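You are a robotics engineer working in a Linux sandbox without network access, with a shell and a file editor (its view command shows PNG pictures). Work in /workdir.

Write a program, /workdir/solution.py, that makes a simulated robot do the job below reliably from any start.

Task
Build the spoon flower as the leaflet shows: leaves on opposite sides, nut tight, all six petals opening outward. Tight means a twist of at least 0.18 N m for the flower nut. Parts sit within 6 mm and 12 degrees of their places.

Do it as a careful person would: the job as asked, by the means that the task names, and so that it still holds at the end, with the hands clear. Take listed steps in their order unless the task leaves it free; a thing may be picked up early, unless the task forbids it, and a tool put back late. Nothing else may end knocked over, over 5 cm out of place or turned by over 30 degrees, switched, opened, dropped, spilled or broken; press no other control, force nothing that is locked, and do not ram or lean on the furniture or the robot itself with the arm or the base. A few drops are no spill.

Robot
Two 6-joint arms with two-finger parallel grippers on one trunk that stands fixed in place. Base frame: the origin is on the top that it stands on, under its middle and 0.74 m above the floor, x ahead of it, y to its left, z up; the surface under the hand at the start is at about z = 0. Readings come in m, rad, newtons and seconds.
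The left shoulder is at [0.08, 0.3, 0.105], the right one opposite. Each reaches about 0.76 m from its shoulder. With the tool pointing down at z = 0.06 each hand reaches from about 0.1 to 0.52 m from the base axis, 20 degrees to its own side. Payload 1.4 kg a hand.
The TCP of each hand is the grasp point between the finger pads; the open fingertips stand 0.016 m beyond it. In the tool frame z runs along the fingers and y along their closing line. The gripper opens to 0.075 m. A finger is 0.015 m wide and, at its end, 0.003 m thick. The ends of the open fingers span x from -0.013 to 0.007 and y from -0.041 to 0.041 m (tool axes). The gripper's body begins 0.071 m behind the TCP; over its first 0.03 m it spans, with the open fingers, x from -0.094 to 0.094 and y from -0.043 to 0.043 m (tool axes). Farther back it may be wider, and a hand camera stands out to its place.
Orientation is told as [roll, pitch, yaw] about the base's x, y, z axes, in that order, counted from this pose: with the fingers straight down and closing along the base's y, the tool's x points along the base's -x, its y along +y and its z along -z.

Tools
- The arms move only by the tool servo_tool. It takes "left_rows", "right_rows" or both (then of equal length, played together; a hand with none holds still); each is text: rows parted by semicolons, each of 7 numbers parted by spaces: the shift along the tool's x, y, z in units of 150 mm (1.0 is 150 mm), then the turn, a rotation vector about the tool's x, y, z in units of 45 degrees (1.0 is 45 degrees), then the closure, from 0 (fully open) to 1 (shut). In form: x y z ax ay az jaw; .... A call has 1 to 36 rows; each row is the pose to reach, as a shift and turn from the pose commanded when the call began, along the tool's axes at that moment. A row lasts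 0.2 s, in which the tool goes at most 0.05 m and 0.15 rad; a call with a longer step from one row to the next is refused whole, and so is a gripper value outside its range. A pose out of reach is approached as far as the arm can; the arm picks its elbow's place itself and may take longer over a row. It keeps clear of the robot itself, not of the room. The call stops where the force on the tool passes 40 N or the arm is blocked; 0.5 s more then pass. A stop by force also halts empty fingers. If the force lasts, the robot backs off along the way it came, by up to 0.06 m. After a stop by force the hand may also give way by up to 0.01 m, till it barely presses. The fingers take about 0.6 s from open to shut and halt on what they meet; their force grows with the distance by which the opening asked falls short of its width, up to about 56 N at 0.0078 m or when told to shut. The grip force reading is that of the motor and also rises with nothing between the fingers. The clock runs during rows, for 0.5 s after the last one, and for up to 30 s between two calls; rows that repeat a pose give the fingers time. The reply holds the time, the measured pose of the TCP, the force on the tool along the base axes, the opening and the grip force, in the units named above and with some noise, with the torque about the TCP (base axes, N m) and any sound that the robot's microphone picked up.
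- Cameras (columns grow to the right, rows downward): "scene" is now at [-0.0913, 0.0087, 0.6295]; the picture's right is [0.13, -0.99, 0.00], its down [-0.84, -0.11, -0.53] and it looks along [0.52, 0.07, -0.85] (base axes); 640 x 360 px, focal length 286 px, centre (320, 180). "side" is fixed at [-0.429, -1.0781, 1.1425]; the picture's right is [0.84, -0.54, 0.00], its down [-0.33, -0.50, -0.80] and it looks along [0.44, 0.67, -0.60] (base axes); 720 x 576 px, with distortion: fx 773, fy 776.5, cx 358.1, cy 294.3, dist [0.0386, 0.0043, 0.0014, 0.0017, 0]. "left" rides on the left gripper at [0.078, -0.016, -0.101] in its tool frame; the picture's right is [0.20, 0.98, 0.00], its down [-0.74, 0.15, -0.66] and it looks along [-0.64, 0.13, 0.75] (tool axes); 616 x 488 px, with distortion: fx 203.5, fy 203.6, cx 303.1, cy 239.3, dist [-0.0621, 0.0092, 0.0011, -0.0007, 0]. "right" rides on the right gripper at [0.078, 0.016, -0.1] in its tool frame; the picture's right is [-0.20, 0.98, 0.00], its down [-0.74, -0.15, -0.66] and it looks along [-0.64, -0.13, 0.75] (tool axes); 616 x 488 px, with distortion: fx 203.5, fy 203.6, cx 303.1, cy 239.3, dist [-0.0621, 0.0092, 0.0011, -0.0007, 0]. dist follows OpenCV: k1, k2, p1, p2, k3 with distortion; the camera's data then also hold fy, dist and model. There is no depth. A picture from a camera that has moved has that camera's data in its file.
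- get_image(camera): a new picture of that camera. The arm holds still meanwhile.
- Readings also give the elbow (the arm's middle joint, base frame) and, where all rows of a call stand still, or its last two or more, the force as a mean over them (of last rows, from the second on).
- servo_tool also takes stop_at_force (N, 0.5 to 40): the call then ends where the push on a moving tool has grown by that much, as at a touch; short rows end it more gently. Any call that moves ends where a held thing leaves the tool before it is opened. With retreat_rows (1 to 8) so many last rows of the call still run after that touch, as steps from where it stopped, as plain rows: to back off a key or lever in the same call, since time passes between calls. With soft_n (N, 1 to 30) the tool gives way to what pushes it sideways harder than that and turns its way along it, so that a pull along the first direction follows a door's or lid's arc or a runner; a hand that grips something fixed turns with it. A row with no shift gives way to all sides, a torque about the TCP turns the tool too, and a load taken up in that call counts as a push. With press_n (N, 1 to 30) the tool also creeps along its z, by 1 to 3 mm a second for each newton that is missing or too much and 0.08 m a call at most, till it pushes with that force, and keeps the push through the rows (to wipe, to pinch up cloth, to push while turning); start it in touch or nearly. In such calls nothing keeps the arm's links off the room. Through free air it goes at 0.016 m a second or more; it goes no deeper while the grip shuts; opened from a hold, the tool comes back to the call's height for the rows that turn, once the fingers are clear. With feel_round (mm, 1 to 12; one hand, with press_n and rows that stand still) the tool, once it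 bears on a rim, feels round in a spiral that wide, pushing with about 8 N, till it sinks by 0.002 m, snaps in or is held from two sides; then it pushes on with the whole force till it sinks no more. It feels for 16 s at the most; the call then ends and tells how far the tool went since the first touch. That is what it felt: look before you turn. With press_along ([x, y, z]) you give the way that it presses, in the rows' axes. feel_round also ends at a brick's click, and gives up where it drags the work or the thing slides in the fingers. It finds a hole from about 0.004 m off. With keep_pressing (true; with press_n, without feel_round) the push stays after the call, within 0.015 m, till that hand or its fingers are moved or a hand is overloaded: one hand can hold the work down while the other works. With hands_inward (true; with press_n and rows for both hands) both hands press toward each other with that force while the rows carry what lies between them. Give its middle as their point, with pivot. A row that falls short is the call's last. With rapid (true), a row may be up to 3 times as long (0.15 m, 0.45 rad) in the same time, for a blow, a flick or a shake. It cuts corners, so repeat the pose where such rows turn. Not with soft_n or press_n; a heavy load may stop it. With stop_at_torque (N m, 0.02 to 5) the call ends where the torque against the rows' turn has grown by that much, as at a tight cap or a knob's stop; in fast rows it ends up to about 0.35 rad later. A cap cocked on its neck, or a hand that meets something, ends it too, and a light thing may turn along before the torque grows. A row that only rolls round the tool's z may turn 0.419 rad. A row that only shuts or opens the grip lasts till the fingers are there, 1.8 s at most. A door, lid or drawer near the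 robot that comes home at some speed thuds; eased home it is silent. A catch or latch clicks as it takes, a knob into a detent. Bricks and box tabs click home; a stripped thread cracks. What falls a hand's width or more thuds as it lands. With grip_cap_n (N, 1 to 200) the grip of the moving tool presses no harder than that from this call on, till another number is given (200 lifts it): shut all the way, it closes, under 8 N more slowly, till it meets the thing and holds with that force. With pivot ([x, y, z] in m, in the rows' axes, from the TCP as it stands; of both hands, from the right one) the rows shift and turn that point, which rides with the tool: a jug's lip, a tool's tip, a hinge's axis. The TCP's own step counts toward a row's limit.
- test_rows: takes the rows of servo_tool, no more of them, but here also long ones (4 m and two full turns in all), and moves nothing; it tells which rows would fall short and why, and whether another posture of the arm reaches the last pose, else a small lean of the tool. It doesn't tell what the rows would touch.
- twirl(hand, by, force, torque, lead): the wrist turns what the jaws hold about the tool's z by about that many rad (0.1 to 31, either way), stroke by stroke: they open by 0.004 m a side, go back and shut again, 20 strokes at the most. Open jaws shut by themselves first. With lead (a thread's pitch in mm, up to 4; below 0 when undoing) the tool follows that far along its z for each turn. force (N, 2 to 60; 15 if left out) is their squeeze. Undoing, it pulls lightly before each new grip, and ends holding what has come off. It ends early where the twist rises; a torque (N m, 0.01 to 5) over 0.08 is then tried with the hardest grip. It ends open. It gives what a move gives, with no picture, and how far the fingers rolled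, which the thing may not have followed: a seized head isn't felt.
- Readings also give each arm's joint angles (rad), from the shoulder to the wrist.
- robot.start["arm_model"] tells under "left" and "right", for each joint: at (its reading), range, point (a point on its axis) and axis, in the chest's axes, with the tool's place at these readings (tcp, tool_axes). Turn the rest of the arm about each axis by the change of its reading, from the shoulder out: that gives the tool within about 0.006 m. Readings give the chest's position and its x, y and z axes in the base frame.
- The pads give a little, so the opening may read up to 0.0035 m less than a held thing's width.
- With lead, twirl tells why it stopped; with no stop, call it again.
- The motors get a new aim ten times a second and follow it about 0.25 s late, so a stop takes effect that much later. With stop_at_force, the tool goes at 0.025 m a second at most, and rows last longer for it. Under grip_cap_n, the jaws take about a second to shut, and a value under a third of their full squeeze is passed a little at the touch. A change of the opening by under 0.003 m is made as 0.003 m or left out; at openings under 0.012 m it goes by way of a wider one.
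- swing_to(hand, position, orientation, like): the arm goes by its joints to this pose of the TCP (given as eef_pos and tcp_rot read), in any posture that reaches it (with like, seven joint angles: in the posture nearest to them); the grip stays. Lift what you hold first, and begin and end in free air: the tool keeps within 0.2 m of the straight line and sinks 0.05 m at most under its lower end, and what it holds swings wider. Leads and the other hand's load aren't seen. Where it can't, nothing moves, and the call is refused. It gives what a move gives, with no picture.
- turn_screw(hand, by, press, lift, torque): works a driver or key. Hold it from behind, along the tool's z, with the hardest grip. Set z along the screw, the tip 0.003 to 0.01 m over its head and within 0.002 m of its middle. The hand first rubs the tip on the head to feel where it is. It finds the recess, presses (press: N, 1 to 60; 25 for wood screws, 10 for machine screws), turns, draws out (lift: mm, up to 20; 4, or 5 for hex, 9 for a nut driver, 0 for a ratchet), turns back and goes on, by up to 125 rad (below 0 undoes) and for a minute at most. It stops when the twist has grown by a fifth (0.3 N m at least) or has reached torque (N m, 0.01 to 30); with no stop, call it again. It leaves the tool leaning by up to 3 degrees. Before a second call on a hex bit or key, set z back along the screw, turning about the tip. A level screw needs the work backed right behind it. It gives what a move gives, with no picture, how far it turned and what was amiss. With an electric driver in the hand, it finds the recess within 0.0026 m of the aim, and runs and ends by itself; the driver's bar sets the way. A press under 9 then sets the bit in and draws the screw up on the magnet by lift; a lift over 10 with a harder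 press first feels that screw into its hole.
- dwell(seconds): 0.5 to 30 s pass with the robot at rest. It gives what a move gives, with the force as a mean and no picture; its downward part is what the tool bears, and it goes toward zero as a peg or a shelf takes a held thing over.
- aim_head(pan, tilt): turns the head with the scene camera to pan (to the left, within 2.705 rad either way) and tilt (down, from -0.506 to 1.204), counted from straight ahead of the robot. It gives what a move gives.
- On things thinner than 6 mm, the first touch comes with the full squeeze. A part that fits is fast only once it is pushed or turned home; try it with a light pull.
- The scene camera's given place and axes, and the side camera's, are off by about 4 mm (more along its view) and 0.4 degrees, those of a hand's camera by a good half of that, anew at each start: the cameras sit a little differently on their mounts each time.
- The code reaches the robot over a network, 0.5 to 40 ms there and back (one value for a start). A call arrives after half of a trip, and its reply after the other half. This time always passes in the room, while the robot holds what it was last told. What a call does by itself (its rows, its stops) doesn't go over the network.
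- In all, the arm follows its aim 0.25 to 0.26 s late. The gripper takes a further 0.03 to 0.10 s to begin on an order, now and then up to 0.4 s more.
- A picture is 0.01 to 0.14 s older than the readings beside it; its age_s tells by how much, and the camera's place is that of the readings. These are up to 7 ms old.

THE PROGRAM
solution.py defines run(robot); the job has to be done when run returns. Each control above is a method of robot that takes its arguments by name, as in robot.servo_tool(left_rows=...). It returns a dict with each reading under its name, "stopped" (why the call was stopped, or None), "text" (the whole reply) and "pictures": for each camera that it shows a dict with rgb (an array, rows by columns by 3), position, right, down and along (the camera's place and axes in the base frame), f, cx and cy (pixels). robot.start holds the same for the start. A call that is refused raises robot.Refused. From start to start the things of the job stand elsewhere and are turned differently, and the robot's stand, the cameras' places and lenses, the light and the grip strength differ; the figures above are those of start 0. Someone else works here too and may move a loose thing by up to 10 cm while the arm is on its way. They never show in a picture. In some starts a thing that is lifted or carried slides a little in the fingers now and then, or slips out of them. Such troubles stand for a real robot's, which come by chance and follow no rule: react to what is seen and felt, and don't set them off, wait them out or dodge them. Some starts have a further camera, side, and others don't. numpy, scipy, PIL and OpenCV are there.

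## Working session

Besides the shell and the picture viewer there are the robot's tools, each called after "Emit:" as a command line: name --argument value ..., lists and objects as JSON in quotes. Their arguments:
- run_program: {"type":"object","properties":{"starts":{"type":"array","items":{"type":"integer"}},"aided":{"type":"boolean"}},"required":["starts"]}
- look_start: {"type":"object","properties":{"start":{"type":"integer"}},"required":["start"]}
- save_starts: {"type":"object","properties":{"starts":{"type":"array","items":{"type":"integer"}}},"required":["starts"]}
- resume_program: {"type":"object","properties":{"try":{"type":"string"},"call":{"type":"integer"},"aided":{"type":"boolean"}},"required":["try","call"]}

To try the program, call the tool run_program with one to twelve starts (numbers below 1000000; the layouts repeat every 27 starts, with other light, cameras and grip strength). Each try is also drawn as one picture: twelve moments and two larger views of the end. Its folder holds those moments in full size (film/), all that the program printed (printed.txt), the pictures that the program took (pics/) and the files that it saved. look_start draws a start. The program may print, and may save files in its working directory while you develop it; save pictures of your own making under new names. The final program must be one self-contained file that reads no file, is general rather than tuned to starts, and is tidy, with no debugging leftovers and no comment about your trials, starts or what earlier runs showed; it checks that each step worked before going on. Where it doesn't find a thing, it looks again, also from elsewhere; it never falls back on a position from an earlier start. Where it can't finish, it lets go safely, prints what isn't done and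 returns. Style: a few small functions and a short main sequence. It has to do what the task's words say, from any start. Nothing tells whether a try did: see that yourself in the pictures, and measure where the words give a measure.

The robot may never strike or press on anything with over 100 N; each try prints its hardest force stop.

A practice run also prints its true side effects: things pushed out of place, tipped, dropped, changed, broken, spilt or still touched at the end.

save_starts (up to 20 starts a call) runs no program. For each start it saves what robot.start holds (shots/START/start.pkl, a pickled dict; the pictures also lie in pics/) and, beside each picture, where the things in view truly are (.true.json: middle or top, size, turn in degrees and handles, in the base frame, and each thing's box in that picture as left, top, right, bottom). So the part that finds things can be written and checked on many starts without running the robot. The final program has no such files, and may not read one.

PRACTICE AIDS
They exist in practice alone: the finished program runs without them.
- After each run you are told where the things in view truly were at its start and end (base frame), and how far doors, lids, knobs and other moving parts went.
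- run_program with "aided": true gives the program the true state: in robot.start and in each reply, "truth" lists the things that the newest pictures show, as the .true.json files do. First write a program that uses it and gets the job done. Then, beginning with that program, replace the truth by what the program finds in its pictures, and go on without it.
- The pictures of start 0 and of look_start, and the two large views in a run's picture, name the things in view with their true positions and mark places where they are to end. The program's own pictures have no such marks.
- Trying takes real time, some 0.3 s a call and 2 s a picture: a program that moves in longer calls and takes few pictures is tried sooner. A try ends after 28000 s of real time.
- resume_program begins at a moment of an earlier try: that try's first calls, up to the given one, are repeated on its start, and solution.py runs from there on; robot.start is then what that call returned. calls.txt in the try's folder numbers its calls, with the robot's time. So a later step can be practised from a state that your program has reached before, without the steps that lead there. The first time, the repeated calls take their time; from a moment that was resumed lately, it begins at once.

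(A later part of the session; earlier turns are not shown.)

```bash
cd /workdir; cat src/d_fit.py src/e_arm.py src/f_room.py
```

```text
# ---------------------------------------------------------------- fitting shapes to the edges in pictures

TONES = np.float32([[0.25, 0.5, 0.25], [2, -2, 0], [1, 1, -2]]).T


def tones(view):
    """Lightness and two colour channels, all independent of the exposure."""
    return cv2.transform(np.log(cv2.GaussianBlur(view.smooth, (0, 0), 0.6), dtype=np.float32), TONES.T)


def sample(image, pixels):
    flat = pixels.reshape(-1, 2).astype(np.float32)
    flat = np.pad(flat, ((0, -len(flat) % 512 or 512 * (not len(flat))), (0, 0))).reshape(-1, 512, 2)
    values = cv2.remap(image, flat, None, cv2.INTER_LINEAR, borderMode=cv2.BORDER_REPLICATE)
    return values.reshape(flat.size // 2, -1)[:pixels.size // 2].reshape(pixels.shape[:-1] + image.shape[2:])


def outline(shape, T, view, screens=()):
    """Points (in the shape's frame) of the edges that the view shows, and their outward normals in the picture."""
    eye = apply(inv(T), view.eye)[0]
    point, along, left, right = np.swapaxes(shape.edges, 0, 1)
    a, b = ((eye - point) * left).sum(1) > 0, ((eye - point) * right).sum(1) > 0
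    keep = (a != b) | (a & b & ((left * right).sum(1) < 0.7))
    point, along = point[keep], along[keep] * np.where(a[keep], -1, 1)[:, None]
    keep = view.inside(view.project(apply(T, point)))
    for solid in shape.solids:
        keep &= ~solid.hides(eye, point, -0.1 * MM)
    for solids, S in list(screens) + ([(hand_solids(view.gap), view.hand)] if view.arm else []):
        for solid in solids:
            keep &= ~solid.hides(apply(inv(S), view.eye)[0], apply(inv(S) @ T, point), 0.8 * MM)
    point, along = point[keep], along[keep]
    step = view.project(apply(T, point + along * MM)) - view.project(apply(T, point))
    return point, unit(step)[:, ::-1] * [1, -1]


def nearest_edges(view, pixels, normals, reach):
    """How far along its normal each pixel is from an edge, and how clear that edge is (0 to 1)."""
    offsets = np.arange(-reach - 1, reach + 1.01, 0.5)
    strip = sample(view.smooth, pixels[:, None] + offsets[:, None] * normals[:, None]).astype(np.float32)
    offsets, slope = offsets[1:-1], norm((strip[:, 2:] - strip[:, :-2]) / strip.mean(1, keepdims=True) @ TONES, axis=-1)
    peak = (slope[:, 1:-1] >= slope[:, :-2]) & (slope[:, 1:-1] >= slope[:, 2:])
    merit = peak * np.sqrt(slope[:, 1:-1]) * np.exp(-0.7 * (offsets[1:-1] / reach) ** 2)
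    i, k = np.arange(len(pixels)), merit.argmax(1) + 1
    before, at, after = slope[i, k - 1], slope[i, k], slope[i, k + 1]
    between = np.clip(0.5 * (before - after) / (before - 2 * at + after - 1e-9), -0.5, 0.5)
    return offsets[k] + 0.5 * between, peak[i, k - 1] * at ** 2 / (at ** 2 + 0.04 ** 2)


@functools.lru_cache(4)
def edge_maps(view):
    """For eight directions, how clearly (0 to 255) each pixel lies on an edge across it. In the dark, grain mimics edges."""
    tone, maps = cv2.transform(np.log(view.smooth, dtype=np.float32), TONES.T), []
    faint = 0.07 ** 2 + (2.6 * FINE / view.smooth[..., 1].astype(np.float32)) ** 2
    y, x = np.mgrid[-2:3, -2:3]
    for angle in np.arange(8) * np.pi / 8:
        across, along = np.cos(angle) * x + np.sin(angle) * y, np.cos(angle) * y - np.sin(angle) * x
        kernel = across * np.exp(-across ** 2 - along ** 2 / 4)
        sharp = cv2.transform(cv2.filter2D(tone, -1, kernel / (kernel * across).sum()) ** 2, np.ones((1, 3))) + 1e-9
        peak = cv2.dilate(sharp, np.uint8((abs(along) < 0.6) & (abs(across) < 1.5)))
        maps.append(np.uint8(255 * sharp / (sharp + faint) * (sharp / peak) ** 2))
    return np.array(maps)


def shifted_edges(view, pixels, normals, reach):
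    """The same for the one shift of all the pixels that lays them best on edges."""
    shifts = np.mgrid[-reach:reach + 1, -reach:reach + 1].reshape(2, -1)
    shifts, maps = shifts[:, norm(shifts, axis=0) <= reach], edge_maps(view)
    direction = np.round(heading(normals) * 8 / np.pi).astype(int) % 8
    at = np.ravel_multi_index((direction, *pixels.round().astype(int).T[::-1]), maps.shape, mode="clip")
    met = maps.take(at[:, None] + [1, maps.shape[2]] @ shifts, mode="clip")
    best = (met.sum(0) * (1 - 0.25 * (norm(shifts, axis=0) / reach) ** 2)).argmax()
    return normals @ shifts[:, best], met[:, best] / 255


def colour_edges(view, pixels, outward, reach, colour):
    """The same for the edges at which that colour ends."""
    width = 5 if reach > 15 else 3
    offsets = np.arange(-reach - width, reach + width + 1)
    strip = sample(view.colours, (pixels[:, None] + offsets[:, None] * outward[:, None]).round()) == list(COLOURS).index(colour)
    drop = ndimage.correlate1d(strip / width, [1] * width + [0] + [-1] * width)[:, width:-width]
    best = (drop - 0.2 * (offsets[width:-width] / reach) ** 2).argmax(1)
    return offsets[width + best], (drop[np.arange(len(best)), best] > 0.7) * view.shows(pixels) * 0.3


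def evidence(shape, T, view, reach, screens=(), colour=None):
    """Normal equations for the twist that takes the shape's edges to those in the picture, and how well each is met."""
    points, normals = outline(shape, T, view, screens)
    points = apply(T, points)
    pixels = view.project(points)
    finder = nearest_edges if reach <= 5 else shifted_edges
    if reach > 5 and colour and hasattr(view, "colours"):
        finder = functools.partial(colour_edges, colour=colour)
    miss, clear = finder(view, pixels, normals, reach)
    stray = miss / (0.35 * reach) * (finder is not shifted_edges)
    pull = ((view.project(points + 1e-5 * np.eye(3)[:, None]) - pixels) * normals).sum(-1).T / 1e-5
    J = np.c_[pull, np.cross(points, pull)]
    density = min(1, view.f[0] * 2 * MM / norm(T[:3, 3] - view.eye))
    trust = density * clear / (1 + stray ** 2) ** 2 / (0.4 * reach) ** 2
    return J.T @ (J * trust[:, None]), J.T @ (trust * miss), clear * np.exp(-0.5 * (miss / 0.6) ** 2)


def fit(shape, T, views, spread, reaches=(4, 3, 2, 2, 1.5, 1.5), screens=(), loose=0.7 * MM, colour=None, frame=None):
    """Refines a pose. The spread tells how far it may move along and about the frame's axes, or else its own.
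    Each camera may be off by loose across its ray, and then by more along it, since a thing's size tells little of
    its distance. Returns the pose and how well each of its edge points is met."""
    start, offsets, middle = T, np.zeros((len(views), 3)), apply(T, shape.edges[:, 0].mean(0))[0]
    axes = adjoint(np.eye(4) if frame is None else inv(T) @ frame) * spread
    rays = [(middle - view.eye) * (0.05 if loose else 0) for view in views]
    doubts = [(loose + 1e-6) ** 2 * np.eye(3) + np.outer(ray, ray) for ray in rays]
    weight = inv(block_diag(axes @ axes.T, *doubts))
    for reach in reaches:
        H, g, found = weight.copy(), -weight @ np.r_[untwist(inv(start) @ T), offsets.ravel()], [np.zeros(1)]
        for k, view in enumerate(views):
            seen = shift(*offsets[k]) @ T
            A, b, met = evidence(shape, seen, view, reach, screens, colour)
            M = np.c_[adjoint(seen), np.kron(np.eye(len(views))[k], np.eye(6, 3))]
            H, g, found = H + M.T @ A @ M, g + M.T @ b, found + [met]
        change = np.linalg.solve(H, g)
        T, offsets = T @ twist(change[:6]), offsets + change[6:].reshape(-1, 3)
    return T, np.concatenate(found)


def best_fit(shape, starts, views, spread, *more, **options):
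    """The best of the fits from several poses."""
    return max((fit(shape, T, views, spread, *more, **options) for T in starts), key=lambda each: (each[1] - 0.25).sum())


def search(shape, T, views, spread, *more, frame=None, **options):
    """The best fit from that pose and from random ones within the spread, and then from others ever nearer to it."""
    frame = T if frame is None else frame
    for scale in 1, 0.6, 0.3:
        starts = [T] + [frame @ twist(jolt) @ inv(frame) @ T for jolt in RNG.normal(0, scale, (8, 6)) * spread]
        T, met = best_fit(shape, starts, views, spread, *more, frame=frame, **options)
    return T, met


def calibrate(world, views, things, reaches):
    """Adjusts the things' poses and the arms' errors together till all pictures agree.
    Once a part has been mounted with them, the errors stay as they are."""
    arms, starts = world.arms, [thing.T for thing in things]
    means = [arm.errors if world.built else ERROR_MEAN for arm in arms]
    blocks = [error_weight(arm.side) * (1e8 if world.built else 1) for arm in arms] + [np.diag(JOINT_NOISE ** -2)] * len(views)
    blocks += [np.diag(thing.spread ** -2) for thing in things]
    weight, cuts = block_diag(*blocks), np.cumsum([len(block) for block in blocks])[:-1]
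    column = dict(zip([*arms, *views, *things], np.split(np.arange(len(weight)), cuts)))
    for reach in reaches:
        state = np.concatenate([arm.errors - mean for arm, mean in zip(arms, means)] + [view.noise for view in views]
                               + [untwist(inv(start) @ thing.T) for start, thing in zip(starts, things)])
        H, g = weight.copy(), -weight @ state
        for view in views:
            motion = view.motion()
            for thing in things:
                if norm(thing.middle - view.eye) < 0.55:
                    A, b, _ = evidence(thing.shape, thing.T, view, reach, colour=KINDS[thing.kind][0])
                    M, k = np.c_[-motion, adjoint(thing.T)], np.r_[column[view.arm], column[view], column[thing]]
                    H[np.ix_(k, k)] += M.T @ A @ M
                    g[k] += M.T @ b
        change = np.linalg.solve(H, g)
        for arm in arms:
            arm.errors = arm.errors + change[column[arm]]
        for view in views:
            view.noise = view.noise + change[column[view]]
            view.place()
        for thing in things:
            thing.T = thing.T @ twist(change[column[thing]])
# ---------------------------------------------------------------- arms

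WIGGLE = np.array([0.4, 0.42, -0.7, 0.8, 0.8, 0.8]) * DEG   # twice this, to and fro, just frees the joints from friction
STIFFNESS = np.array([80, 80, 80, 10, 10, 10])              # of the joints, in N m per rad


class Arm:
    """An arm, with the model that turns its readings into true poses."""

    def __init__(self, robot, side):
        self.robot, self.side = robot, side
        self.errors, self.play = ERROR_MEAN.copy(), np.zeros(6)
        self.q, self.jaw, self.bias = None, 0.0, np.zeros(6)
        self.read(robot.start)
        self.resume()

    def read(self, reply):
        T = shift(*reply[self.side + "_eef_pos"])
        T[:3, :3] = Rotation.from_euler("xyz", reply[self.side + "_tcp_rot"]).as_matrix()
        q = backward(self.side, T @ DOWN)
        if self.q is not None:
            self.play = np.clip(self.play + np.where(abs(q - self.q) > 0.1 * DEG, q - self.q, 0) / (0.25 * DEG), -1, 1)
        self.q, self.gap, self.reply = q, reply[self.side + "_finger_gap"], reply

    def resume(self):
        """Makes the present pose the commanded one. If that is refused, the next way through free air makes up for it."""
        self.command = forward(self.side, self.q)
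        angles = Rotation.from_matrix((self.command @ DOWN)[:3, :3]).as_euler("xyz")
        self.sure = False
        with contextlib.suppress(self.robot.Refused):
            self.read(self.robot.swing_to(hand=self.side, position=self.command[:3, 3].tolist(), orientation=angles.tolist()))
            self.sure = True

    @property
    def base(self):
        return shift(*SHOULDER[self.side]) @ twist(self.errors[13:19]) @ shift(*-SHOULDER[self.side])

    def mount(self):
        return MOUNT[self.side] @ twist(self.errors[-6:])

    def offsets(self, q):
        return self.errors[:6] + self.errors[12] * sag(self.side, q)

    def true(self, q):
        return self.base @ forward(self.side, q + self.offsets(q))

    @property
    def pose(self):
        return self.true(self.q - self.errors[6:12] * self.play)

    def joints(self, T):
        """The readings at which the hand has that true pose."""
        q = backward(self.side, inv(self.base) @ T)
        return q - self.offsets(q - self.errors[:6])

    def send(self, path, **options):
        """Commands one set of joint angles a row."""
        for at in range(0, len(path), 36):
            poses = forward(self.side, np.clip(path[at:at + 36], LOW, HIGH))
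            rows = [np.r_[untwist(T) / np.repeat([0.15, np.pi / 4], 3), self.jaw] for T in inv(self.command) @ poses]
            text = "; ".join(" ".join(f"{x:.7f}" for x in row) for row in rows)
            self.read(self.robot.servo_tool(**{self.side + "_rows": text}, **options))
            self.command = poses[-1]
            stop, short = self.reply["stopped"], any("out of reach" in key for key in self.reply)
            if stop or short:
                self.resume()
                raise Failed(f"the {self.side} arm {stop}") if stop else Blocked(f"the {self.side} arm fell short")

    def steps(self, goal, stride=1.0):
        """The way from here to these joint angles, cut into rows."""
        T = forward(self.side, np.linspace(self.q, goal, 12))
        moves = np.array([untwist(step) for step in inv(T[:-1]) @ T[1:]])
        size = 11 * max(norm(moves[:, :3], axis=1).max() / 0.04, norm(moves[:, 3:], axis=1).max() / 0.125)
        return np.linspace(self.q, goal, int(size / stride) + 2)

    def travel(self, goal, clearance=None):
        """Goes straight to these joint angles, slowly where there is little room, and leads by as much as friction holds back."""
        rows = self.steps(goal)
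        room = ndimage.minimum_filter1d(clearance(rows), 3) if clearance else np.ones(len(rows))
        time = np.cumsum(0.03 / room.clip(0.008, 0.03))
        share = np.interp(np.linspace(time[0], time[-1], int(time[-1] - time[0]) + 2), time, np.linspace(0, 1, len(rows)))
        lead = np.clip(goal - self.q, -abs(WIGGLE), abs(WIGGLE)) - self.bias
        self.send(self.q + np.outer(np.r_[share, 1, 1], goal - self.q) + lead, rapid=True)
        if not self.sure:
            self.resume()

    def wiggle(self, path, strength=2.3, fade=4):
        """Follows the path with a slight tremble, which frees the joints from friction and then dies away."""
        if slack(path[-1]) < 0:
            raise Failed(f"the {self.side} arm does not reach that far")
        sizes = np.r_[np.full(len(path), strength), np.linspace(strength, 1.4, fade + 1)[1:], 0]
        path = np.array(list(path) + [path[-1]] * (fade + 1))
        size = WIGGLE + [0, abs(sag(self.side, path[-1])[1]), 0, 0, 0, 0]     # a loaded shoulder has more friction
        self.send(path - self.bias + np.outer(sizes * (-1.0) ** np.arange(-len(sizes), 0), size), rapid=True)
        self.play = np.zeros(6)

    def settle(self, T, within=0.6 * MM, tries=3):
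        """Brings the hand, in free air, exactly to a pose nearby."""
        for _ in range(tries):
            q = self.joints(T)
            self.wiggle(self.steps(q, 0.3)[1:], 3.1, 10)
            self.bias = np.clip(self.bias + 0.5 * (self.q - q), -1.6 * DEG, 1.6 * DEG)
            if norm((self.pose - T)[:3, 3]) < within:
                break

    def glide(self, start, end, step=2 * MM, strength=2.3):
        """Moves the hand slowly along a straight line."""
        move = untwist(inv(start) @ end)
        n = max(2, int(np.ceil(max(norm(move[:3]) / step, norm(move[3:]) / (15 * step)))))
        self.wiggle(self.joints(np.array([start @ twist(move * (i + 1) / n) for i in range(n)])), strength)

    def press(self, T, point, force):
        """With the hand in that pose, pushes a point of it straight down for a moment.
        A command that merely lay lower would push it sideways as well."""
        q = self.joints(T)
        give = (adjoint(shift(*-point)) @ jacobian(self.side, q))[2] / STIFFNESS
        self.wiggle(q - np.outer(force * np.minimum(np.arange(1, 10) / 4, 1), give))
        self.send([self.q])

    def grip(self, gap, force=200):
        """Opens the fingers to that gap, or for 0 shuts them with that force."""
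        self.jaw = float(np.clip(1 - gap / 0.075, 0, 1))
        self.send([backward(self.side, self.command)] * (2 if gap else 6), grip_cap_n=force)
# ---------------------------------------------------------------- keeping clear of things

def chain(p, q, radius, n):
    """Balls (x, y, z, radius) along a line, from millimetres."""
    return np.c_[np.linspace(p, q, n), np.full(n, radius)] * MM


def finger_balls():
    balls = []
    for z in (14.5, 10, 4, -3, -12, -24, -40, -58):
        radius, back = 1.5 + (16 - z) * 0.116, -8.5 - (16 - z) * 0.89
        balls.append(chain((6.5 - radius, radius, z), (back + radius, radius, z), radius, 5))
    return np.vstack(balls)


FINGER_BALLS = finger_balls()
HAND_BALLS = np.vstack([chain((-16, y, -90), (-86, y, -90), 25, 4) for y in (-25, 0, 25)]
                       + [chain((-44, 0, -125), (-44, 0, -170), 35, 2), chain((0, 0, -130), (70, 0, -130), 14, 4)])
LENS_BALL = np.array([[92, 20, -120, 24]]) * MM
COARSE = np.r_[0:2 * len(FINGER_BALLS):7, -len(HAND_BALLS) - 1:0]     # enough of the hand's balls to keep other links off
LINK_BALLS = {1: chain((0, 0, 60), (0, 0, 264), 42, 5), 2: np.r_[chain((0, -18, 0), (0, 18, 0), 45, 2),
              chain((-60, 0, 50), (-60, 0, 245), 38, 5)],
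              3: np.r_[chain((0, 0, 37), (0, 0, 74), 45, 2), chain((-40, 0, 74), (-70, 0, 74), 31, 2)]}
GUARD = chain((-20, -40, -90), (-20, 40, -90), 45, 2)   # the hand as the robot's own guard against collisions sees it
BERTH = np.outer(np.repeat([15, 38, 8], [5, 7, 4]), [0, 0, 0, MM])  # how much wider it takes the links, between the arms
TRUNK = np.vstack([chain((0, 0, 10), (0, 0, 50), 50, 2), chain((0, 0, 80), (-120, 0, 450), 30, 10)]
                  + [chain(s / MM - [0, 0, 85], s / MM, 73, 3) for s in SHOULDER.values()])


def carry(T, balls):
    centres = apply(T, balls[:, :3])
    return np.concatenate([centres, np.broadcast_to(balls[:, 3:], centres.shape[:-1] + (1,))], -1)


def hand_balls(side, gap):
    finger = FINGER_BALLS + [0, gap / 2, 0, 0]
    return np.vstack([finger, finger * [1, -1, 1, 1], HAND_BALLS, LENS_BALL * [1, 1 if side == "right" else -1, 1, 1]])


def body(arm, q, gap):
    """Balls that cover the hand, and others that cover the arm."""
    hand = arm.true(q)
    F = frames(arm.side, backward(arm.side, hand))
    links = np.concatenate([carry(F[j], balls) for j, balls in LINK_BALLS.items()], -2)
    return carry(hand, hand_balls(arm.side, gap)), links


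def apart(balls, others):
    """The least distance between two sets of balls."""
    a, b = np.float32(balls[..., :, None, :]), np.float32(others[..., None, :, :])
    return (np.sqrt(sum((a[..., k] - b[..., k]) ** 2 for k in range(3))) - a[..., 3] - b[..., 3]).min((-1, -2))


class Space:
    """The free space of one arm, as things stand."""

    def __init__(self, arm, other, points, limits):
        self.arm, self.tree, self.limits = arm, cKDTree(points, balanced_tree=False, compact_nodes=False), limits
        self.other = self.guarded = np.array([[0, 0, -9, 0]])
        if other:
            hand, links = body(other, other.q, other.gap)
            self.other, self.guarded = np.r_[hand[COARSE], links], np.r_[hand[COARSE], links + BERTH]

    def free(self, balls):
        """How far the balls are from the things and from the bench."""
        distance = self.tree.query(balls[..., :3], distance_upper_bound=balls[..., 3].max(initial=0) + 0.04)[0]
        return (np.minimum(distance, balls[..., 2]) - balls[..., 3]).min(-1)

    def clearance(self, q, gap, load=None):
        """The room left at these joint angles; all but the fingers need 8 mm more."""
        hand, links = body(self.arm, q, gap)
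        fingers, bulk = np.split(hand, [2 * len(FINGER_BALLS)], -2)
        whole, wide, guard = (np.concatenate([hand[..., COARSE, :], rest], -2)
                              for rest in (links, links + BERTH, carry(self.arm.true(q), GUARD)))
        inside = np.minimum(whole[..., :3] - self.limits[0], self.limits[1] - whole[..., :3]).min(-1) - whole[..., 3]
        room = [self.free(bulk), self.free(links), apart(guard, TRUNK), apart(guard, links[..., :5, :]),
                apart(links[..., 5:, :], TRUNK), apart(wide, self.guarded) - 2 * MM, inside.min(-1)]
        room = np.minimum(np.min(room, 0) - 8 * MM, self.free(fingers))
        if load is not None:
            load = carry(self.arm.true(q), load)
            room = np.min([room, self.free(load), apart(load[..., ::5, :], np.r_[TRUNK, self.other])], 0)
        return np.where(slack(q) > 0, room, -1)

    def advance(self, a, b, gap, load, ends, margin):
        """How far the straight way between joint angles stays clear by the margin, or near its ends by what they have."""
        q = np.linspace(a, b, 2 + int(abs(b - a).max() / 0.04))
        tips = forward(self.arm.side, q)[:, :3, 3]
        need = np.min([np.minimum(room - MM + 12 * margin * norm(tips - tip, axis=1), margin) for tip, room in ends], 0)
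        for at in range(0, len(q), 12):
            tight = np.flatnonzero(self.clearance(q[at:at + 12], gap, load) < need[at:at + 12])
            if len(tight):
                return q[max(0, at + tight[0] - 2)]
        return b

    def route(self, start, goal, gap, load=None):
        """Joint angles that lead to the goal: two trees of free ways grow, mostly upward, till they meet."""
        side, pair = self.arm.side, np.array([start, goal])
        ends = list(zip(forward(side, pair)[:, :3, 3], self.clearance(pair, gap, load)))
        for margin in (15 * MM, 8 * MM, 2 * MM) if ends[1][1] > -8 * MM else ():
            advance = functools.partial(self.advance, gap=gap, load=load, ends=ends, margin=margin)
            trees, new = [[[start]], [[goal]]], [start]
            for attempt in range(200):
                grown, facing = trees[attempt % 2], trees[1 - attempt % 2]
                if attempt:
                    way = grown[RNG.integers(len(grown)) * RNG.integers(2)]
                    raised = shift(*RNG.normal(0, 0.02 + attempt * 5e-4, 2), RNG.uniform(0.02, 0.2)) @ forward(side, way[-1])
                    aim = np.clip(backward(side, raised) + RNG.normal(0, attempt * 3e-3, 6), LOW + 0.1, HIGH - 0.1)
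                    new = way + [advance(way[-1], aim)]
                    if norm(new[-1] - way[-1]) < 0.05:
                        continue
                    grown.append(new)
                rest = min(facing, key=lambda way: norm(way[-1] - new[-1]))
                end = advance(rest[-1], new[-1])
                if end is new[-1]:
                    way = (new + rest[::-1])[::1 - 2 * (attempt % 2)]
                    for i in range(len(way)):
                        far = next((k for k in range(len(way) - 1, i + 1, -1) if advance(way[i], way[k]) is way[k]), i + 1)
                        del way[i + 1:far]
                    return way[1:]
                if norm(end - rest[-1]) > 0.05:
                    facing.append(rest + [end])
        raise Blocked(f"no free way for the {side} arm")
```

```bash
cd /workdir; cat src/g_world.py src/h_grasp.py src/i_find.py
```

```text
# ---------------------------------------------------------------- what is known of the bench

FOLDED = np.array([0, -20, 75, 80, 0, 0]) * DEG
FIXTURES = "stand", "stem board", "petal board"
# The steps of the leaflet: the part, its height on the stand in mm and its turn in degrees.
STEPS = [("sleeve", 20, 0), ("leaf", 56, 0), ("sleeve", 68, 0), ("leaf", 104, 180), ("sleeve", 116, 0), ("holder", 152, 0),
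         ("disc", 170, 0), ("nut", 185, 0)] + [("petal", 156.8, yaw) for yaw in (0, 120, 240, 60, 180, 300)]
LEAF, HOLDER, NUT = 1, 5, 7


class Part:
    def __init__(self, kind, T, score=1.0):
        self.kind, self.shape, self.T, self.score = kind, SHAPES[kind], T, score
        self.arm, self.hold, self.width = None, None, None
        self.spread = np.array([0.03, 0.03, 1e-4, 1e-4, 1e-4, 0.2] if kind in FIXTURES else [5 * MM] * 3 + [0.1] * 3)

    @property
    def middle(self):
        return apply(self.T, self.shape.middle)[0]

    def load(self):
        """Balls that cover the part, in the frame of the hand that holds it."""
        points = apply(self.hold, thin(self.shape.skin, 5 * MM))
        return np.c_[points, np.full(len(points), MM)]


class World:
    def __init__(self, robot):
        self.robot, self.left, self.right = robot, Arm(robot, "left"), Arm(robot, "right")
        self.arms, self.parts, self.end = (self.left, self.right), [], None
        self.built, self.tight = {}, False                      # for each step done, its part's pose on the stand
        self.stand = Part("stand", turn("z", -np.pi / 2))       # its x is the way that the first leaf points
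        self.clutter, self.limits = np.array([[0, 0, -1.0]]), np.array([[-0.35, -0.8, -1], [0.9, 0.9, 2]])

    def other(self, arm):
        return self.right if arm is self.left else self.left

    def look(self, arm=None):
        """A picture by the arm's camera, or else by the head's."""
        camera, balls = arm.side if arm else "scene", [np.minimum(TRUNK, [9, 9, 9, 45 * MM])]
        for each in self.arms:
            hand, links = body(each, each.q, each.gap)
            balls += [links + [0, 0, 0, 10 * MM]] + ([] if each is arm else [hand + [0, 0, 0, 3 * MM]])
        return View(self.robot.get_image(camera=camera)["pictures"][camera], arm, np.vstack(balls))

    def loose(self, kind):
        return [part for part in self.parts if part.kind == kind]

    def to_do(self):
        return [step for step in range(len(STEPS)) if step not in self.built]

    def seat(self, step):
        """Where the part of a step belongs."""
        kind, height, yaw = STEPS[step]
        if kind == "petal":
            holder = self.built.get(HOLDER, np.eye(4))
            return self.stand.T @ turn("z", heading(holder[:3, 0]) + yaw * DEG) @ shift(21 * MM, 0, height * MM)
        return self.stand.T @ turn("z", yaw * DEG) @ shift(z=height * MM)

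    def record(self, step, T):
        """Notes that the part of a step sits on the stand in that pose, or for None that it does not."""
        self.built.pop(step, None)
        if T is not None:
            self.built[step] = inv(self.stand.T) @ T
        self.stand.shape = SHAPES["stand"]
        for k, pose in self.built.items():
            self.stand.shape = self.stand.shape.joined(SHAPES[STEPS[k][0]], pose)

    def held(self, arm):
        return next((part for part in self.parts if part.arm is arm), None)

    def space(self, arm, without=(), alone=False, later=False):
        """The arm's free space. Alone, the other arm is taken to be out of the way; later, the flower to be finished."""
        for part in self.parts:
            if part.arm:
                part.T = part.arm.pose @ part.hold
        things = [part for part in self.parts if part.arm is not arm and part not in without]
        things += [Part(STEPS[step][0], self.seat(step)) for step in self.to_do() if later]
        points = np.vstack([self.clutter] + [apply(part.T, part.shape.skin) for part in things])
        return Space(arm, None if alone else self.other(arm), points, self.limits)

    def follow(self, arm, goal):
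        """Takes the arm to these joint angles along a free way."""
        part, space = self.held(arm), self.space(arm)
        load = part and part.load()
        for q in space.route(arm.q, goal, arm.gap, load):
            arm.travel(q, functools.partial(space.clearance, gap=arm.gap, load=load))

    def make_room(self, arm, poses):
        """Sends the other arm off if it is in the way of these hand poses."""
        q, part = arm.joints(poses), self.held(arm)
        with_it, alone = (self.space(arm, alone=alone).clearance(q, arm.gap, part and part.load()) for alone in (False, True))
        if (with_it < np.minimum(alone, 10 * MM)).any():
            self.park(self.other(arm))

    def move(self, arm, T):
        """Takes the hand to a pose, if need be after sending the other arm off."""
        self.make_room(arm, T)
        try:
            self.follow(arm, arm.joints(T))
        except Blocked:
            self.park(self.other(arm))
            self.follow(arm, arm.joints(T))

    def open(self, arm, gap):
        """Sets the empty fingers to that gap, if need be after drawing back from what is near."""
        space = self.space(arm)
        if min(space.clearance(arm.q, each) for each in np.linspace(arm.gap, gap, 8)) < 3 * MM:
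            self.park(arm)
        arm.grip(gap)

    def park(self, arm):
        """Folds the arm up, turned away from the other one."""
        folded = FOLDED + np.outer([25, 10, 0, -10], [DEG if arm is self.left else -DEG, 0, 0, 0, 0, 0])
        self.follow(arm, folded[np.minimum(self.space(arm).clearance(folded, arm.gap), 0.02).argmax()])
# ---------------------------------------------------------------- choosing a grasp

PAD = shift(2 * MM, 0, 11.5 * MM)      # the spot on the finger pads that meets a part
SPARE, LIFT = 12 * MM, 35 * MM         # how much wider than a part the fingers open, and from how far they come
AROUND, OVER = range(0, 360, 12), range(-180, 180, 6)
FACES = BOWLS["petal"] @ shift(12 * MM, 0, -3 * MM) @ turn("x", np.pi / 2)
# How a part is held to be mounted: its width there, the spots, and the hand's headings, tilts and best tilt.
MAIN_GRASPS = [("sleeve", 16, [shift(z=25 * MM)], AROUND, range(0, 91, 9), 54),
               ("leaf", 18, [shift(z=6 * MM), shift(z=8.5 * MM)], (-150, -30, 30, 150), range(-20, 66, 5), 55),
               ("holder", 47.2, [shift(z=12.5 * MM)], range(30, 360, 60), range(-10, 46, 5), 25),
               ("disc", 30, [shift(z=7.7 * MM)], AROUND, range(0, 41, 5), 20),
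               ("nut", 25, [shift(z=19 * MM)], AROUND, range(20, 41, 5), 30),
               ("petal", 36, [shift(21.3 * MM, 0, 50.1 * MM)], (0, 180), range(-180, 180, 4), 58),
               ("petal", 7, [FACES], (0, 180), OVER, 50)]
# How it is held so that the other hand can take it over.
OTHER_GRASPS = [("sleeve", 16, [shift(z=7 * MM)], AROUND, range(90, 181, 9), 120),
                ("leaf", 6, [shift(22 * MM, 0, 9.5 * MM)], (0, 180), OVER, 150),
                ("holder", 52, [shift(z=2 * MM)], AROUND, range(135, 181, 9), 180),
                ("disc", 30, [shift(z=0.3 * MM)], AROUND, range(140, 181, 8), 180),
                ("nut", 15.6, [shift(z=5 * MM)], AROUND, range(72, 181, 9), 135),
                ("petal", 6, [shift(z=9 * MM), shift(z=19 * MM)], (0, 180), OVER, 100),
                ("petal", 39, [BOWLS["petal"] @ shift(-3 * MM)], (-25, 25, 155, 205), range(-60, 61, 6), 0)]


class Grasps:
    """Poses of the hand in a part's frame, the merit of each, and how wide the part is there."""

    def __init__(self, poses, merit, width):
        self.poses, self.merit, self.width = poses, merit, width

    def rated(self, room, least=-2 * MM):
        """Those that have at least that much room, which adds to their merit; the best come first."""
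        merit = self.merit + np.minimum(room, 4 * MM) + 3 * np.minimum(room - MM, 0)
        order = np.argsort(-merit)
        order = order[room[order] >= least]
        return Grasps(self.poses[order], merit[order], self.width)

    def some(self, count):
        """The best and a few others."""
        keep = np.unique(np.geomspace(1, len(self.merit), count).astype(int)) - 1 if len(self.merit) > count else slice(None)
        return Grasps(self.poses[keep], self.merit[keep], self.width)

    @property
    def best(self):
        return self.merit.max(initial=-np.inf)


def family(kind, width, spots, yaws, tilts, best):
    poses = np.array([spot @ pointing(yaw * DEG, tilt * DEG) @ inv(PAD) for spot in spots for yaw in yaws for tilt in tilts])
    balls = carry(poses, hand_balls("left", (width + 4) * MM))
    poses = poses[(cKDTree(SHAPES[kind].skin).query(balls[..., :3])[0] - balls[..., 3]).min(1) > MM]
    return Grasps(poses, -abs(np.arccos(-poses[:, 2, 2].clip(-1, 1)) / DEG - best) * 0.05 * MM, width * MM)


@functools.cache
def grasps(kind, main=True):
    return [family(*row) for row in (MAIN_GRASPS if main else OTHER_GRASPS) if row[0] == kind]


def room_along(space, stations):
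    """The least clearance over stations, each a stack of hand poses and a gap. Near the joints' limits it counts less."""
    q = [space.arm.joints(poses) for poses, _ in stations]
    ease = np.min([slack(each) for each in q], 0)
    room = np.where(ease > 3 * DEG, (ease / DEG - 2) * 0.4 * MM, -1)
    for each, (_, gap) in zip(q, stations):
        good = room > -2 * MM
        if good.any():
            room[good] = np.minimum(room[good], space.clearance(each[good], gap))
    return room


def to_pick(space, T, choice, least=-2 * MM):
    """The grasps with which the hand can come down on a part that lies in that pose."""
    poses, width = T @ choice.poses, choice.width
    stations = [(shift(z=lift) @ poses, width + SPARE) for lift in (0, LIFT / 3, LIFT)] + [(poses, width)]
    return choice.rated(room_along(space, stations), least)


def resting(kind, pitch, askew=(0, 0, 0)):
    """The pose of a part that rests in that pitch on the bench, at the origin."""
    lean = twist(np.r_[0, 0, 0, askew]) @ turn("y", pitch * DEG)
    skin = apply(lean, SHAPES[kind].skin)
    return shift(*-skin[:, :2].mean(0), -skin[:, 2].min()) @ lean


def pitch_of(part):
    return max(KINDS[part.kind][1], key=lambda pitch: turn("y", pitch * DEG)[2, :3] @ part.T[2, :3])


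def from_above(kind, pitch, choice):
    """The grasps that keep the hand off the bench, wherever a part may lie in that pitch."""
    balls = carry(resting(kind, pitch) @ choice.poses, hand_balls("left", choice.width + SPARE))
    fingers, bulk = np.split(balls[..., 2] - balls[..., 3], [2 * len(FINGER_BALLS)], 1)
    return choice.rated(np.minimum(fingers.min(1), bulk.min(1) - 8 * MM), 1.5 * MM)


def free_places(space, kind, pitches, askew=0):
    """Random poses in which a part could rest on the bare bench; the later ones are askew by up to that angle."""
    for lean in np.linspace(-0.3 * askew, askew, 2000).clip(0):
        place = shift(*RNG.uniform([0.1, -0.3], [0.5, 0.45])) @ turn("z", RNG.uniform(0, 2 * np.pi))
        place = place @ resting(kind, RNG.choice(pitches), RNG.normal(0, lean, 3))
        points = apply(place, SHAPES[kind].skin[::10])
        if space.tree.query(points)[0].min() > 22 * MM and (points < space.limits[1] - 0.1).all():
            yield place


def ways_to_move(world, part, later=False):
    """Each arm with the grasps in which it can pick the part up."""
    spaces = [world.space(arm, [part], alone=True, later=later) for arm in world.arms]
    return [(space.arm, to_pick(space, part.T, choice).some(30))
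            for space in spaces for choice in grasps(part.kind) + grasps(part.kind, False)]


def ease(world, part, later=False):
    return max(choice.best for _, choice in ways_to_move(world, part, later))


def better_place(world, part, taker, wanted):
    """An arm, its grasps and a place to put the part, from where the taker can pick it up as wanted."""
    spaces = {arm: world.space(arm, [part], alone=True, later=True) for arm in world.arms}
    ways, found = ways_to_move(world, part), []
    for count, place in enumerate(free_places(spaces[taker], part.kind, [pitch_of(part)])):
        after = to_pick(spaces[taker], place, wanted.some(30), MM).best
        for arm, choice in ways:
            if choice.best > -1 and (after > -1 or count % 10 == 0):
                there = to_pick(spaces[arm], place, choice)
                merit = there.best + max(after, -0.05) - norm(place[:2, 3] - [0.25, 0]) / 100
                found += [(merit, arm, there, place)] * len(there.poses[:1])
        if count > 60 and sum(merit > -0.02 for merit, *_ in found) > 8:
            break
    if not found:
        raise Failed(f"no way to move a {part.kind}")
    return max(found, key=first)[1:]
# ---------------------------------------------------------------- finding things in pictures

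# Colours, as two channels less those of the bench.
COLOURS = {"bench": (0, 0), "wood": (0.34, 0.75), "green": (-0.65, 0.15), "orange": (0.8, 0.95), "yellow": (0.35, 1.5),
           "steel": (-0.07, -0.22), "slate": (-0.15, -0.48)}
# Each kind of thing: its colour and the pitches in which it can lie.
KINDS = {"stand": ("slate", [0]), "stem board": ("wood", [0]), "petal board": ("wood", [0]),
         "holder": ("steel", [0, 180]), "petal": ("steel", [58, -130]), "leaf": ("green", [20, -160]),
         "sleeve": ("green", [0, 90]), "disc": ("orange", [0]), "nut": ("yellow", [0, 93, 180])}
# Turns that leave a part's outline much the same.
TWINS = {kind: [frame @ turn(axis, np.pi) @ inv(frame) for axis in "xyz"] for kind, frame in BOWLS.items()}
TWINS["holder"] = turn("z", np.array([15, 30, 45]) * DEG)
PITCH = 3 * MM


def grid(x, y, z, pitch):
    return np.stack(np.meshgrid(*[np.arange(a, b + pitch / 2, pitch) for a, b in (x, y, z)], indexing="ij"), -1)


def bench_tone(views, cells):
    """The tone in which these pictures mostly show the cells."""
    tone = np.vstack([sample(tones(view), view.project(cells))[view.shows(view.project(cells))] for view in views])
    usual = np.median(tone, 0)
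    for share in 0.6, 0.4, 0.3, 0.2, 0.2:
        usual = tone[np.argsort((abs(tone - usual) / [0.5, 0.1, 0.15]).max(1))[:int(len(tone) * share) + 1]].mean(0)
    return usual


def colours(tone, widest):
    """The number of each pixel's colour. Grey areas that are wider than any part get a number of their own."""
    label = norm(tone[:, :, None, 1:] - np.float32(list(COLOURS.values())), axis=-1).argmin(-1).astype(np.uint8)
    steel = list(COLOURS).index("steel")
    for ground, scale in (0, [0.3, 9, 9]), (1, [9, 9, 0.2]):    # steel mirrors the bench and the wood, but not quite
        odd = np.zeros(label.shape)
        for width in 9, 2, 1, 1:
            bare = np.float32((label == ground) & (odd < width))
            usual = cv2.blur(bare[..., None] * tone, (91, 91)) / (cv2.blur(bare, (91, 91))[..., None] + 1e-3)
            odd = norm((tone - usual) / np.float32(scale), axis=-1)
        label[(label == ground) & (odd > 1)] = steel
    grey = cv2.morphologyEx(np.uint8(label >= steel), cv2.MORPH_CLOSE, np.ones((7, 7)))
    wide = cv2.distanceTransform(np.uint8(cv2.distanceTransform(grey, cv2.DIST_L2, 3) < widest / 2), cv2.DIST_L2, 3) < widest / 2
    label[wide & (label == steel)] = len(COLOURS)
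    return label


def vote(view, cells, labels):
    """The label that the view sees at each cell, and how much its vote weighs."""
    pixels = view.project(cells)
    return sample(labels, pixels.round()), view.shows(pixels) / np.maximum(norm(cells - view.eye, axis=-1), 0.25) ** 3


class Votes:
    """For each small cell above the bench, the share of the cameras that see it in each colour."""

    def __init__(self, views, end):
        self.cells = grid((-0.05, 0.7), (end - 0.9, end + 0.03), (0, 0.06), PITCH).astype(np.float32)
        self.share = np.zeros((len(COLOURS),) + self.cells.shape[:-1], np.float32)
        self.weight, self.views = np.full_like(self.share[0], 10), []
        self.likely, self.checked = np.ones_like(self.weight[..., :1]), []
        cells = self.cells[30:180:3, 50:-10:3, 0]
        self.bench = {arm: bench_tone([view for view in views if view.arm is arm], cells) for arm in {v.arm for v in views}}
        for view in views:
            self.add(view)

    def add(self, view):
        self.views.append(view)
        view.colours = colours(tones(view) - self.bench[view.arm], int(view.f[0] * 0.06 / view.eye[2]))
        for row, cells in enumerate(self.cells.reshape(len(self.cells), -1, 3)):
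            seen, weight = (each.reshape(self.weight.shape[1:]) for each in vote(view, cells, view.colours))
            weight *= seen < len(COLOURS)
            self.weight[row] += weight
            self.share[:, row] += (np.equal.outer(range(len(COLOURS)), seen) - self.share[:, row]) * (weight / self.weight[row])

    def discount(self, clutter):
        """Makes the colours count less where tall things stand and on the arms' base plates."""
        spots = self.cells[..., :1, :2]
        plates = (abs(abs(spots) - SHOULDER["left"][:2]) < [0.04, 0.105]).all(-1)
        self.likely[plates | (cKDTree(clutter[clutter[:, 2] > 0.04, :2]).query(spots)[0] < 5 * MM)] = 0.25

    def at(self, colour, points):
        index = np.moveaxis((points - self.cells[0, 0, 0]) / PITCH, -1, 0)
        return ndimage.map_coordinates(self.share[list(COLOURS).index(colour)], index, order=1, mode="nearest")

    def peaks(self, kind, count):
        """Places where the kind's colour stands out in a patch of about its size."""
        size = np.sort(np.ptp(SHAPES[kind].points, axis=0))[0 if kind == "stand" else 1] / PITCH / 3.5
        share = self.share[list(COLOURS).index(KINDS[kind][0])] * self.likely
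        patch = ndimage.gaussian_filter(share, (size, size, 1)) - ndimage.gaussian_filter(share, (2 * size, 2 * size, 1))
        top = patch.max(2)
        i, j = np.nonzero((top == ndimage.maximum_filter(top, int(2 * size) + 1)) & (top > 0.025))
        return self.cells[i, j, patch[i, j].argmax(1)][np.argsort(-top[i, j])[:count]].astype(float)

    def nearest(self, point):
        return sorted((v for v in self.views if v.shows(v.project(point))), key=lambda v: norm(v.eye - point))[:8]


@functools.cache
def probes(kind, pitch):
    """The pose of a thing that lies at the origin in that pitch, points just inside its outline and others just outside."""
    lying = np.eye(4) if kind in FIXTURES else resting(kind, pitch)
    skin = apply(lying, SHAPES[kind].skin)
    skin = skin[skin[:, 2] < (0.021 if kind == "stand" else 1)]
    width, seen = np.ptp(skin[:, 1]), skin[RNG.integers(len(skin), size=9000)]
    step = unit(RNG.normal(size=seen.shape) * [1, 1, 0]) * RNG.uniform(6 * MM, 6 * MM + width / 5, (len(seen), 1))
    outside = cKDTree(skin[:, :2]).query((seen + step)[:, :2])[0] > 4 * MM
    return lying, seen[outside][:150], (seen + step)[outside][:150]


def guess(votes, kind, pitch, place, yaw):
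    """The pose near that place and yaw that best suits the votes, and how well it does."""
    colour, (lying, inside, outside) = KINDS[kind][0], probes(kind, pitch)
    size = np.ptp(inside[:, :2], axis=0).max()
    tries = RNG.uniform(-1, 1, (300, 4)) * [size / 5, size / 5, 8 * MM, np.pi / 2] + [*place[:2], 5 * MM, yaw]
    for scale in 0.7, 0.4, 0.2, 0.1, 0:
        tries[:, 2] = tries[:, 2].clip(0, 11 * MM * (size < 0.1))
        T = shift(*tries[:, :3].T) @ turn("z", tries[:, 3])
        merit = (votes.at(colour, apply(T, inside)) - votes.at(colour, apply(T, outside))).mean(1)
        order = np.argsort(-merit)
        tries = tries[order[:20]].repeat(8, 0) + RNG.normal(0, scale, (160, 4)) * [size / 12, size / 12, 8 * MM, 0.4]
    return T[order[0]] @ lying, merit[order[0]]


def examine(votes, kind, place, earlier=(), rounds=1):
    """The part of that kind that best suits the pictures of that place. Its score is the share of its edges that they show."""
    shape, (colour, pitches), views = SHAPES[kind], KINDS[kind], votes.nearest(place)

    def best_of(poses, reaches=(5, 4, 3, 2, 2, 1.5)):
        return best_fit(shape, poses, views, [8 * MM] * 3 + [10 * DEG] * 3, reaches, loose=1.2 * MM, colour=colour)

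    guesses = [guess(votes, kind, pitch, place, yaw) for pitch in pitches for yaw in (0, np.pi)]
    guesses = [T for T, merit in guesses if merit > 0.15]
    if len(views) < 2 or not guesses:
        return Part(kind, shift(*place), 0)
    T, met = best_of(guesses, (10, 8, 6, 6, 4, 3, 2, 2, 1.5))
    for _ in range(rounds if met.mean() > 0.28 else 0):
        T, met = best_of([T, *earlier] + [T @ twin for twin in TWINS.get(kind, ())])
        jolts = RNG.normal(size=(3, 6)) * np.repeat([1.5 * MM, 5 * DEG], 3)
        T, met = best_of([T] + [T @ shift(*shape.middle) @ twist(jolt) @ shift(*-shape.middle) for jolt in jolts])
    return Part(kind, T, met.mean())


def clutter(views, things, end):
    """Points on all else that stands on the bench: columns as high as most cameras see something unknown."""
    cells = grid((0.13, 0.73), (end - 0.9, end - 0.04), (0, 0.28), 2 * PITCH).astype(np.float32)
    known = np.vstack([apply(thing.T, thing.shape.skin) for thing in things])
    against, votes = np.zeros((2,) + cells.shape[:-1], np.float32)
    for view in views:
        printed = norm(np.gradient(tones(view)[..., 0]), axis=0) > 0.04
        unknown = cv2.morphologyEx(np.uint8(printed | (view.colours > 0)), cv2.MORPH_CLOSE, np.ones((13, 13)))
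        covered = np.zeros_like(unknown)
        for thing in things:
            for solid in thing.shape.solids:
                pixels = view.project(apply(thing.T, solid.points))
                cv2.fillConvexPoly(covered, cv2.convexHull(pixels.astype(np.int32)), 1)
        seen, weight = vote(view, cells, unknown & ~cv2.dilate(covered, np.ones((7, 7))))
        against, votes = against + weight * (1 - seen), votes + weight
    filled = np.minimum.accumulate(against <= 0.3 * votes, -1)
    filled &= filled[..., 2:3] & (cKDTree(known[:, :2]).query(cells[..., :1, :2])[0] > 0.01)
    return cells[filled & ~ndimage.binary_erosion(filled)].astype(float)
```

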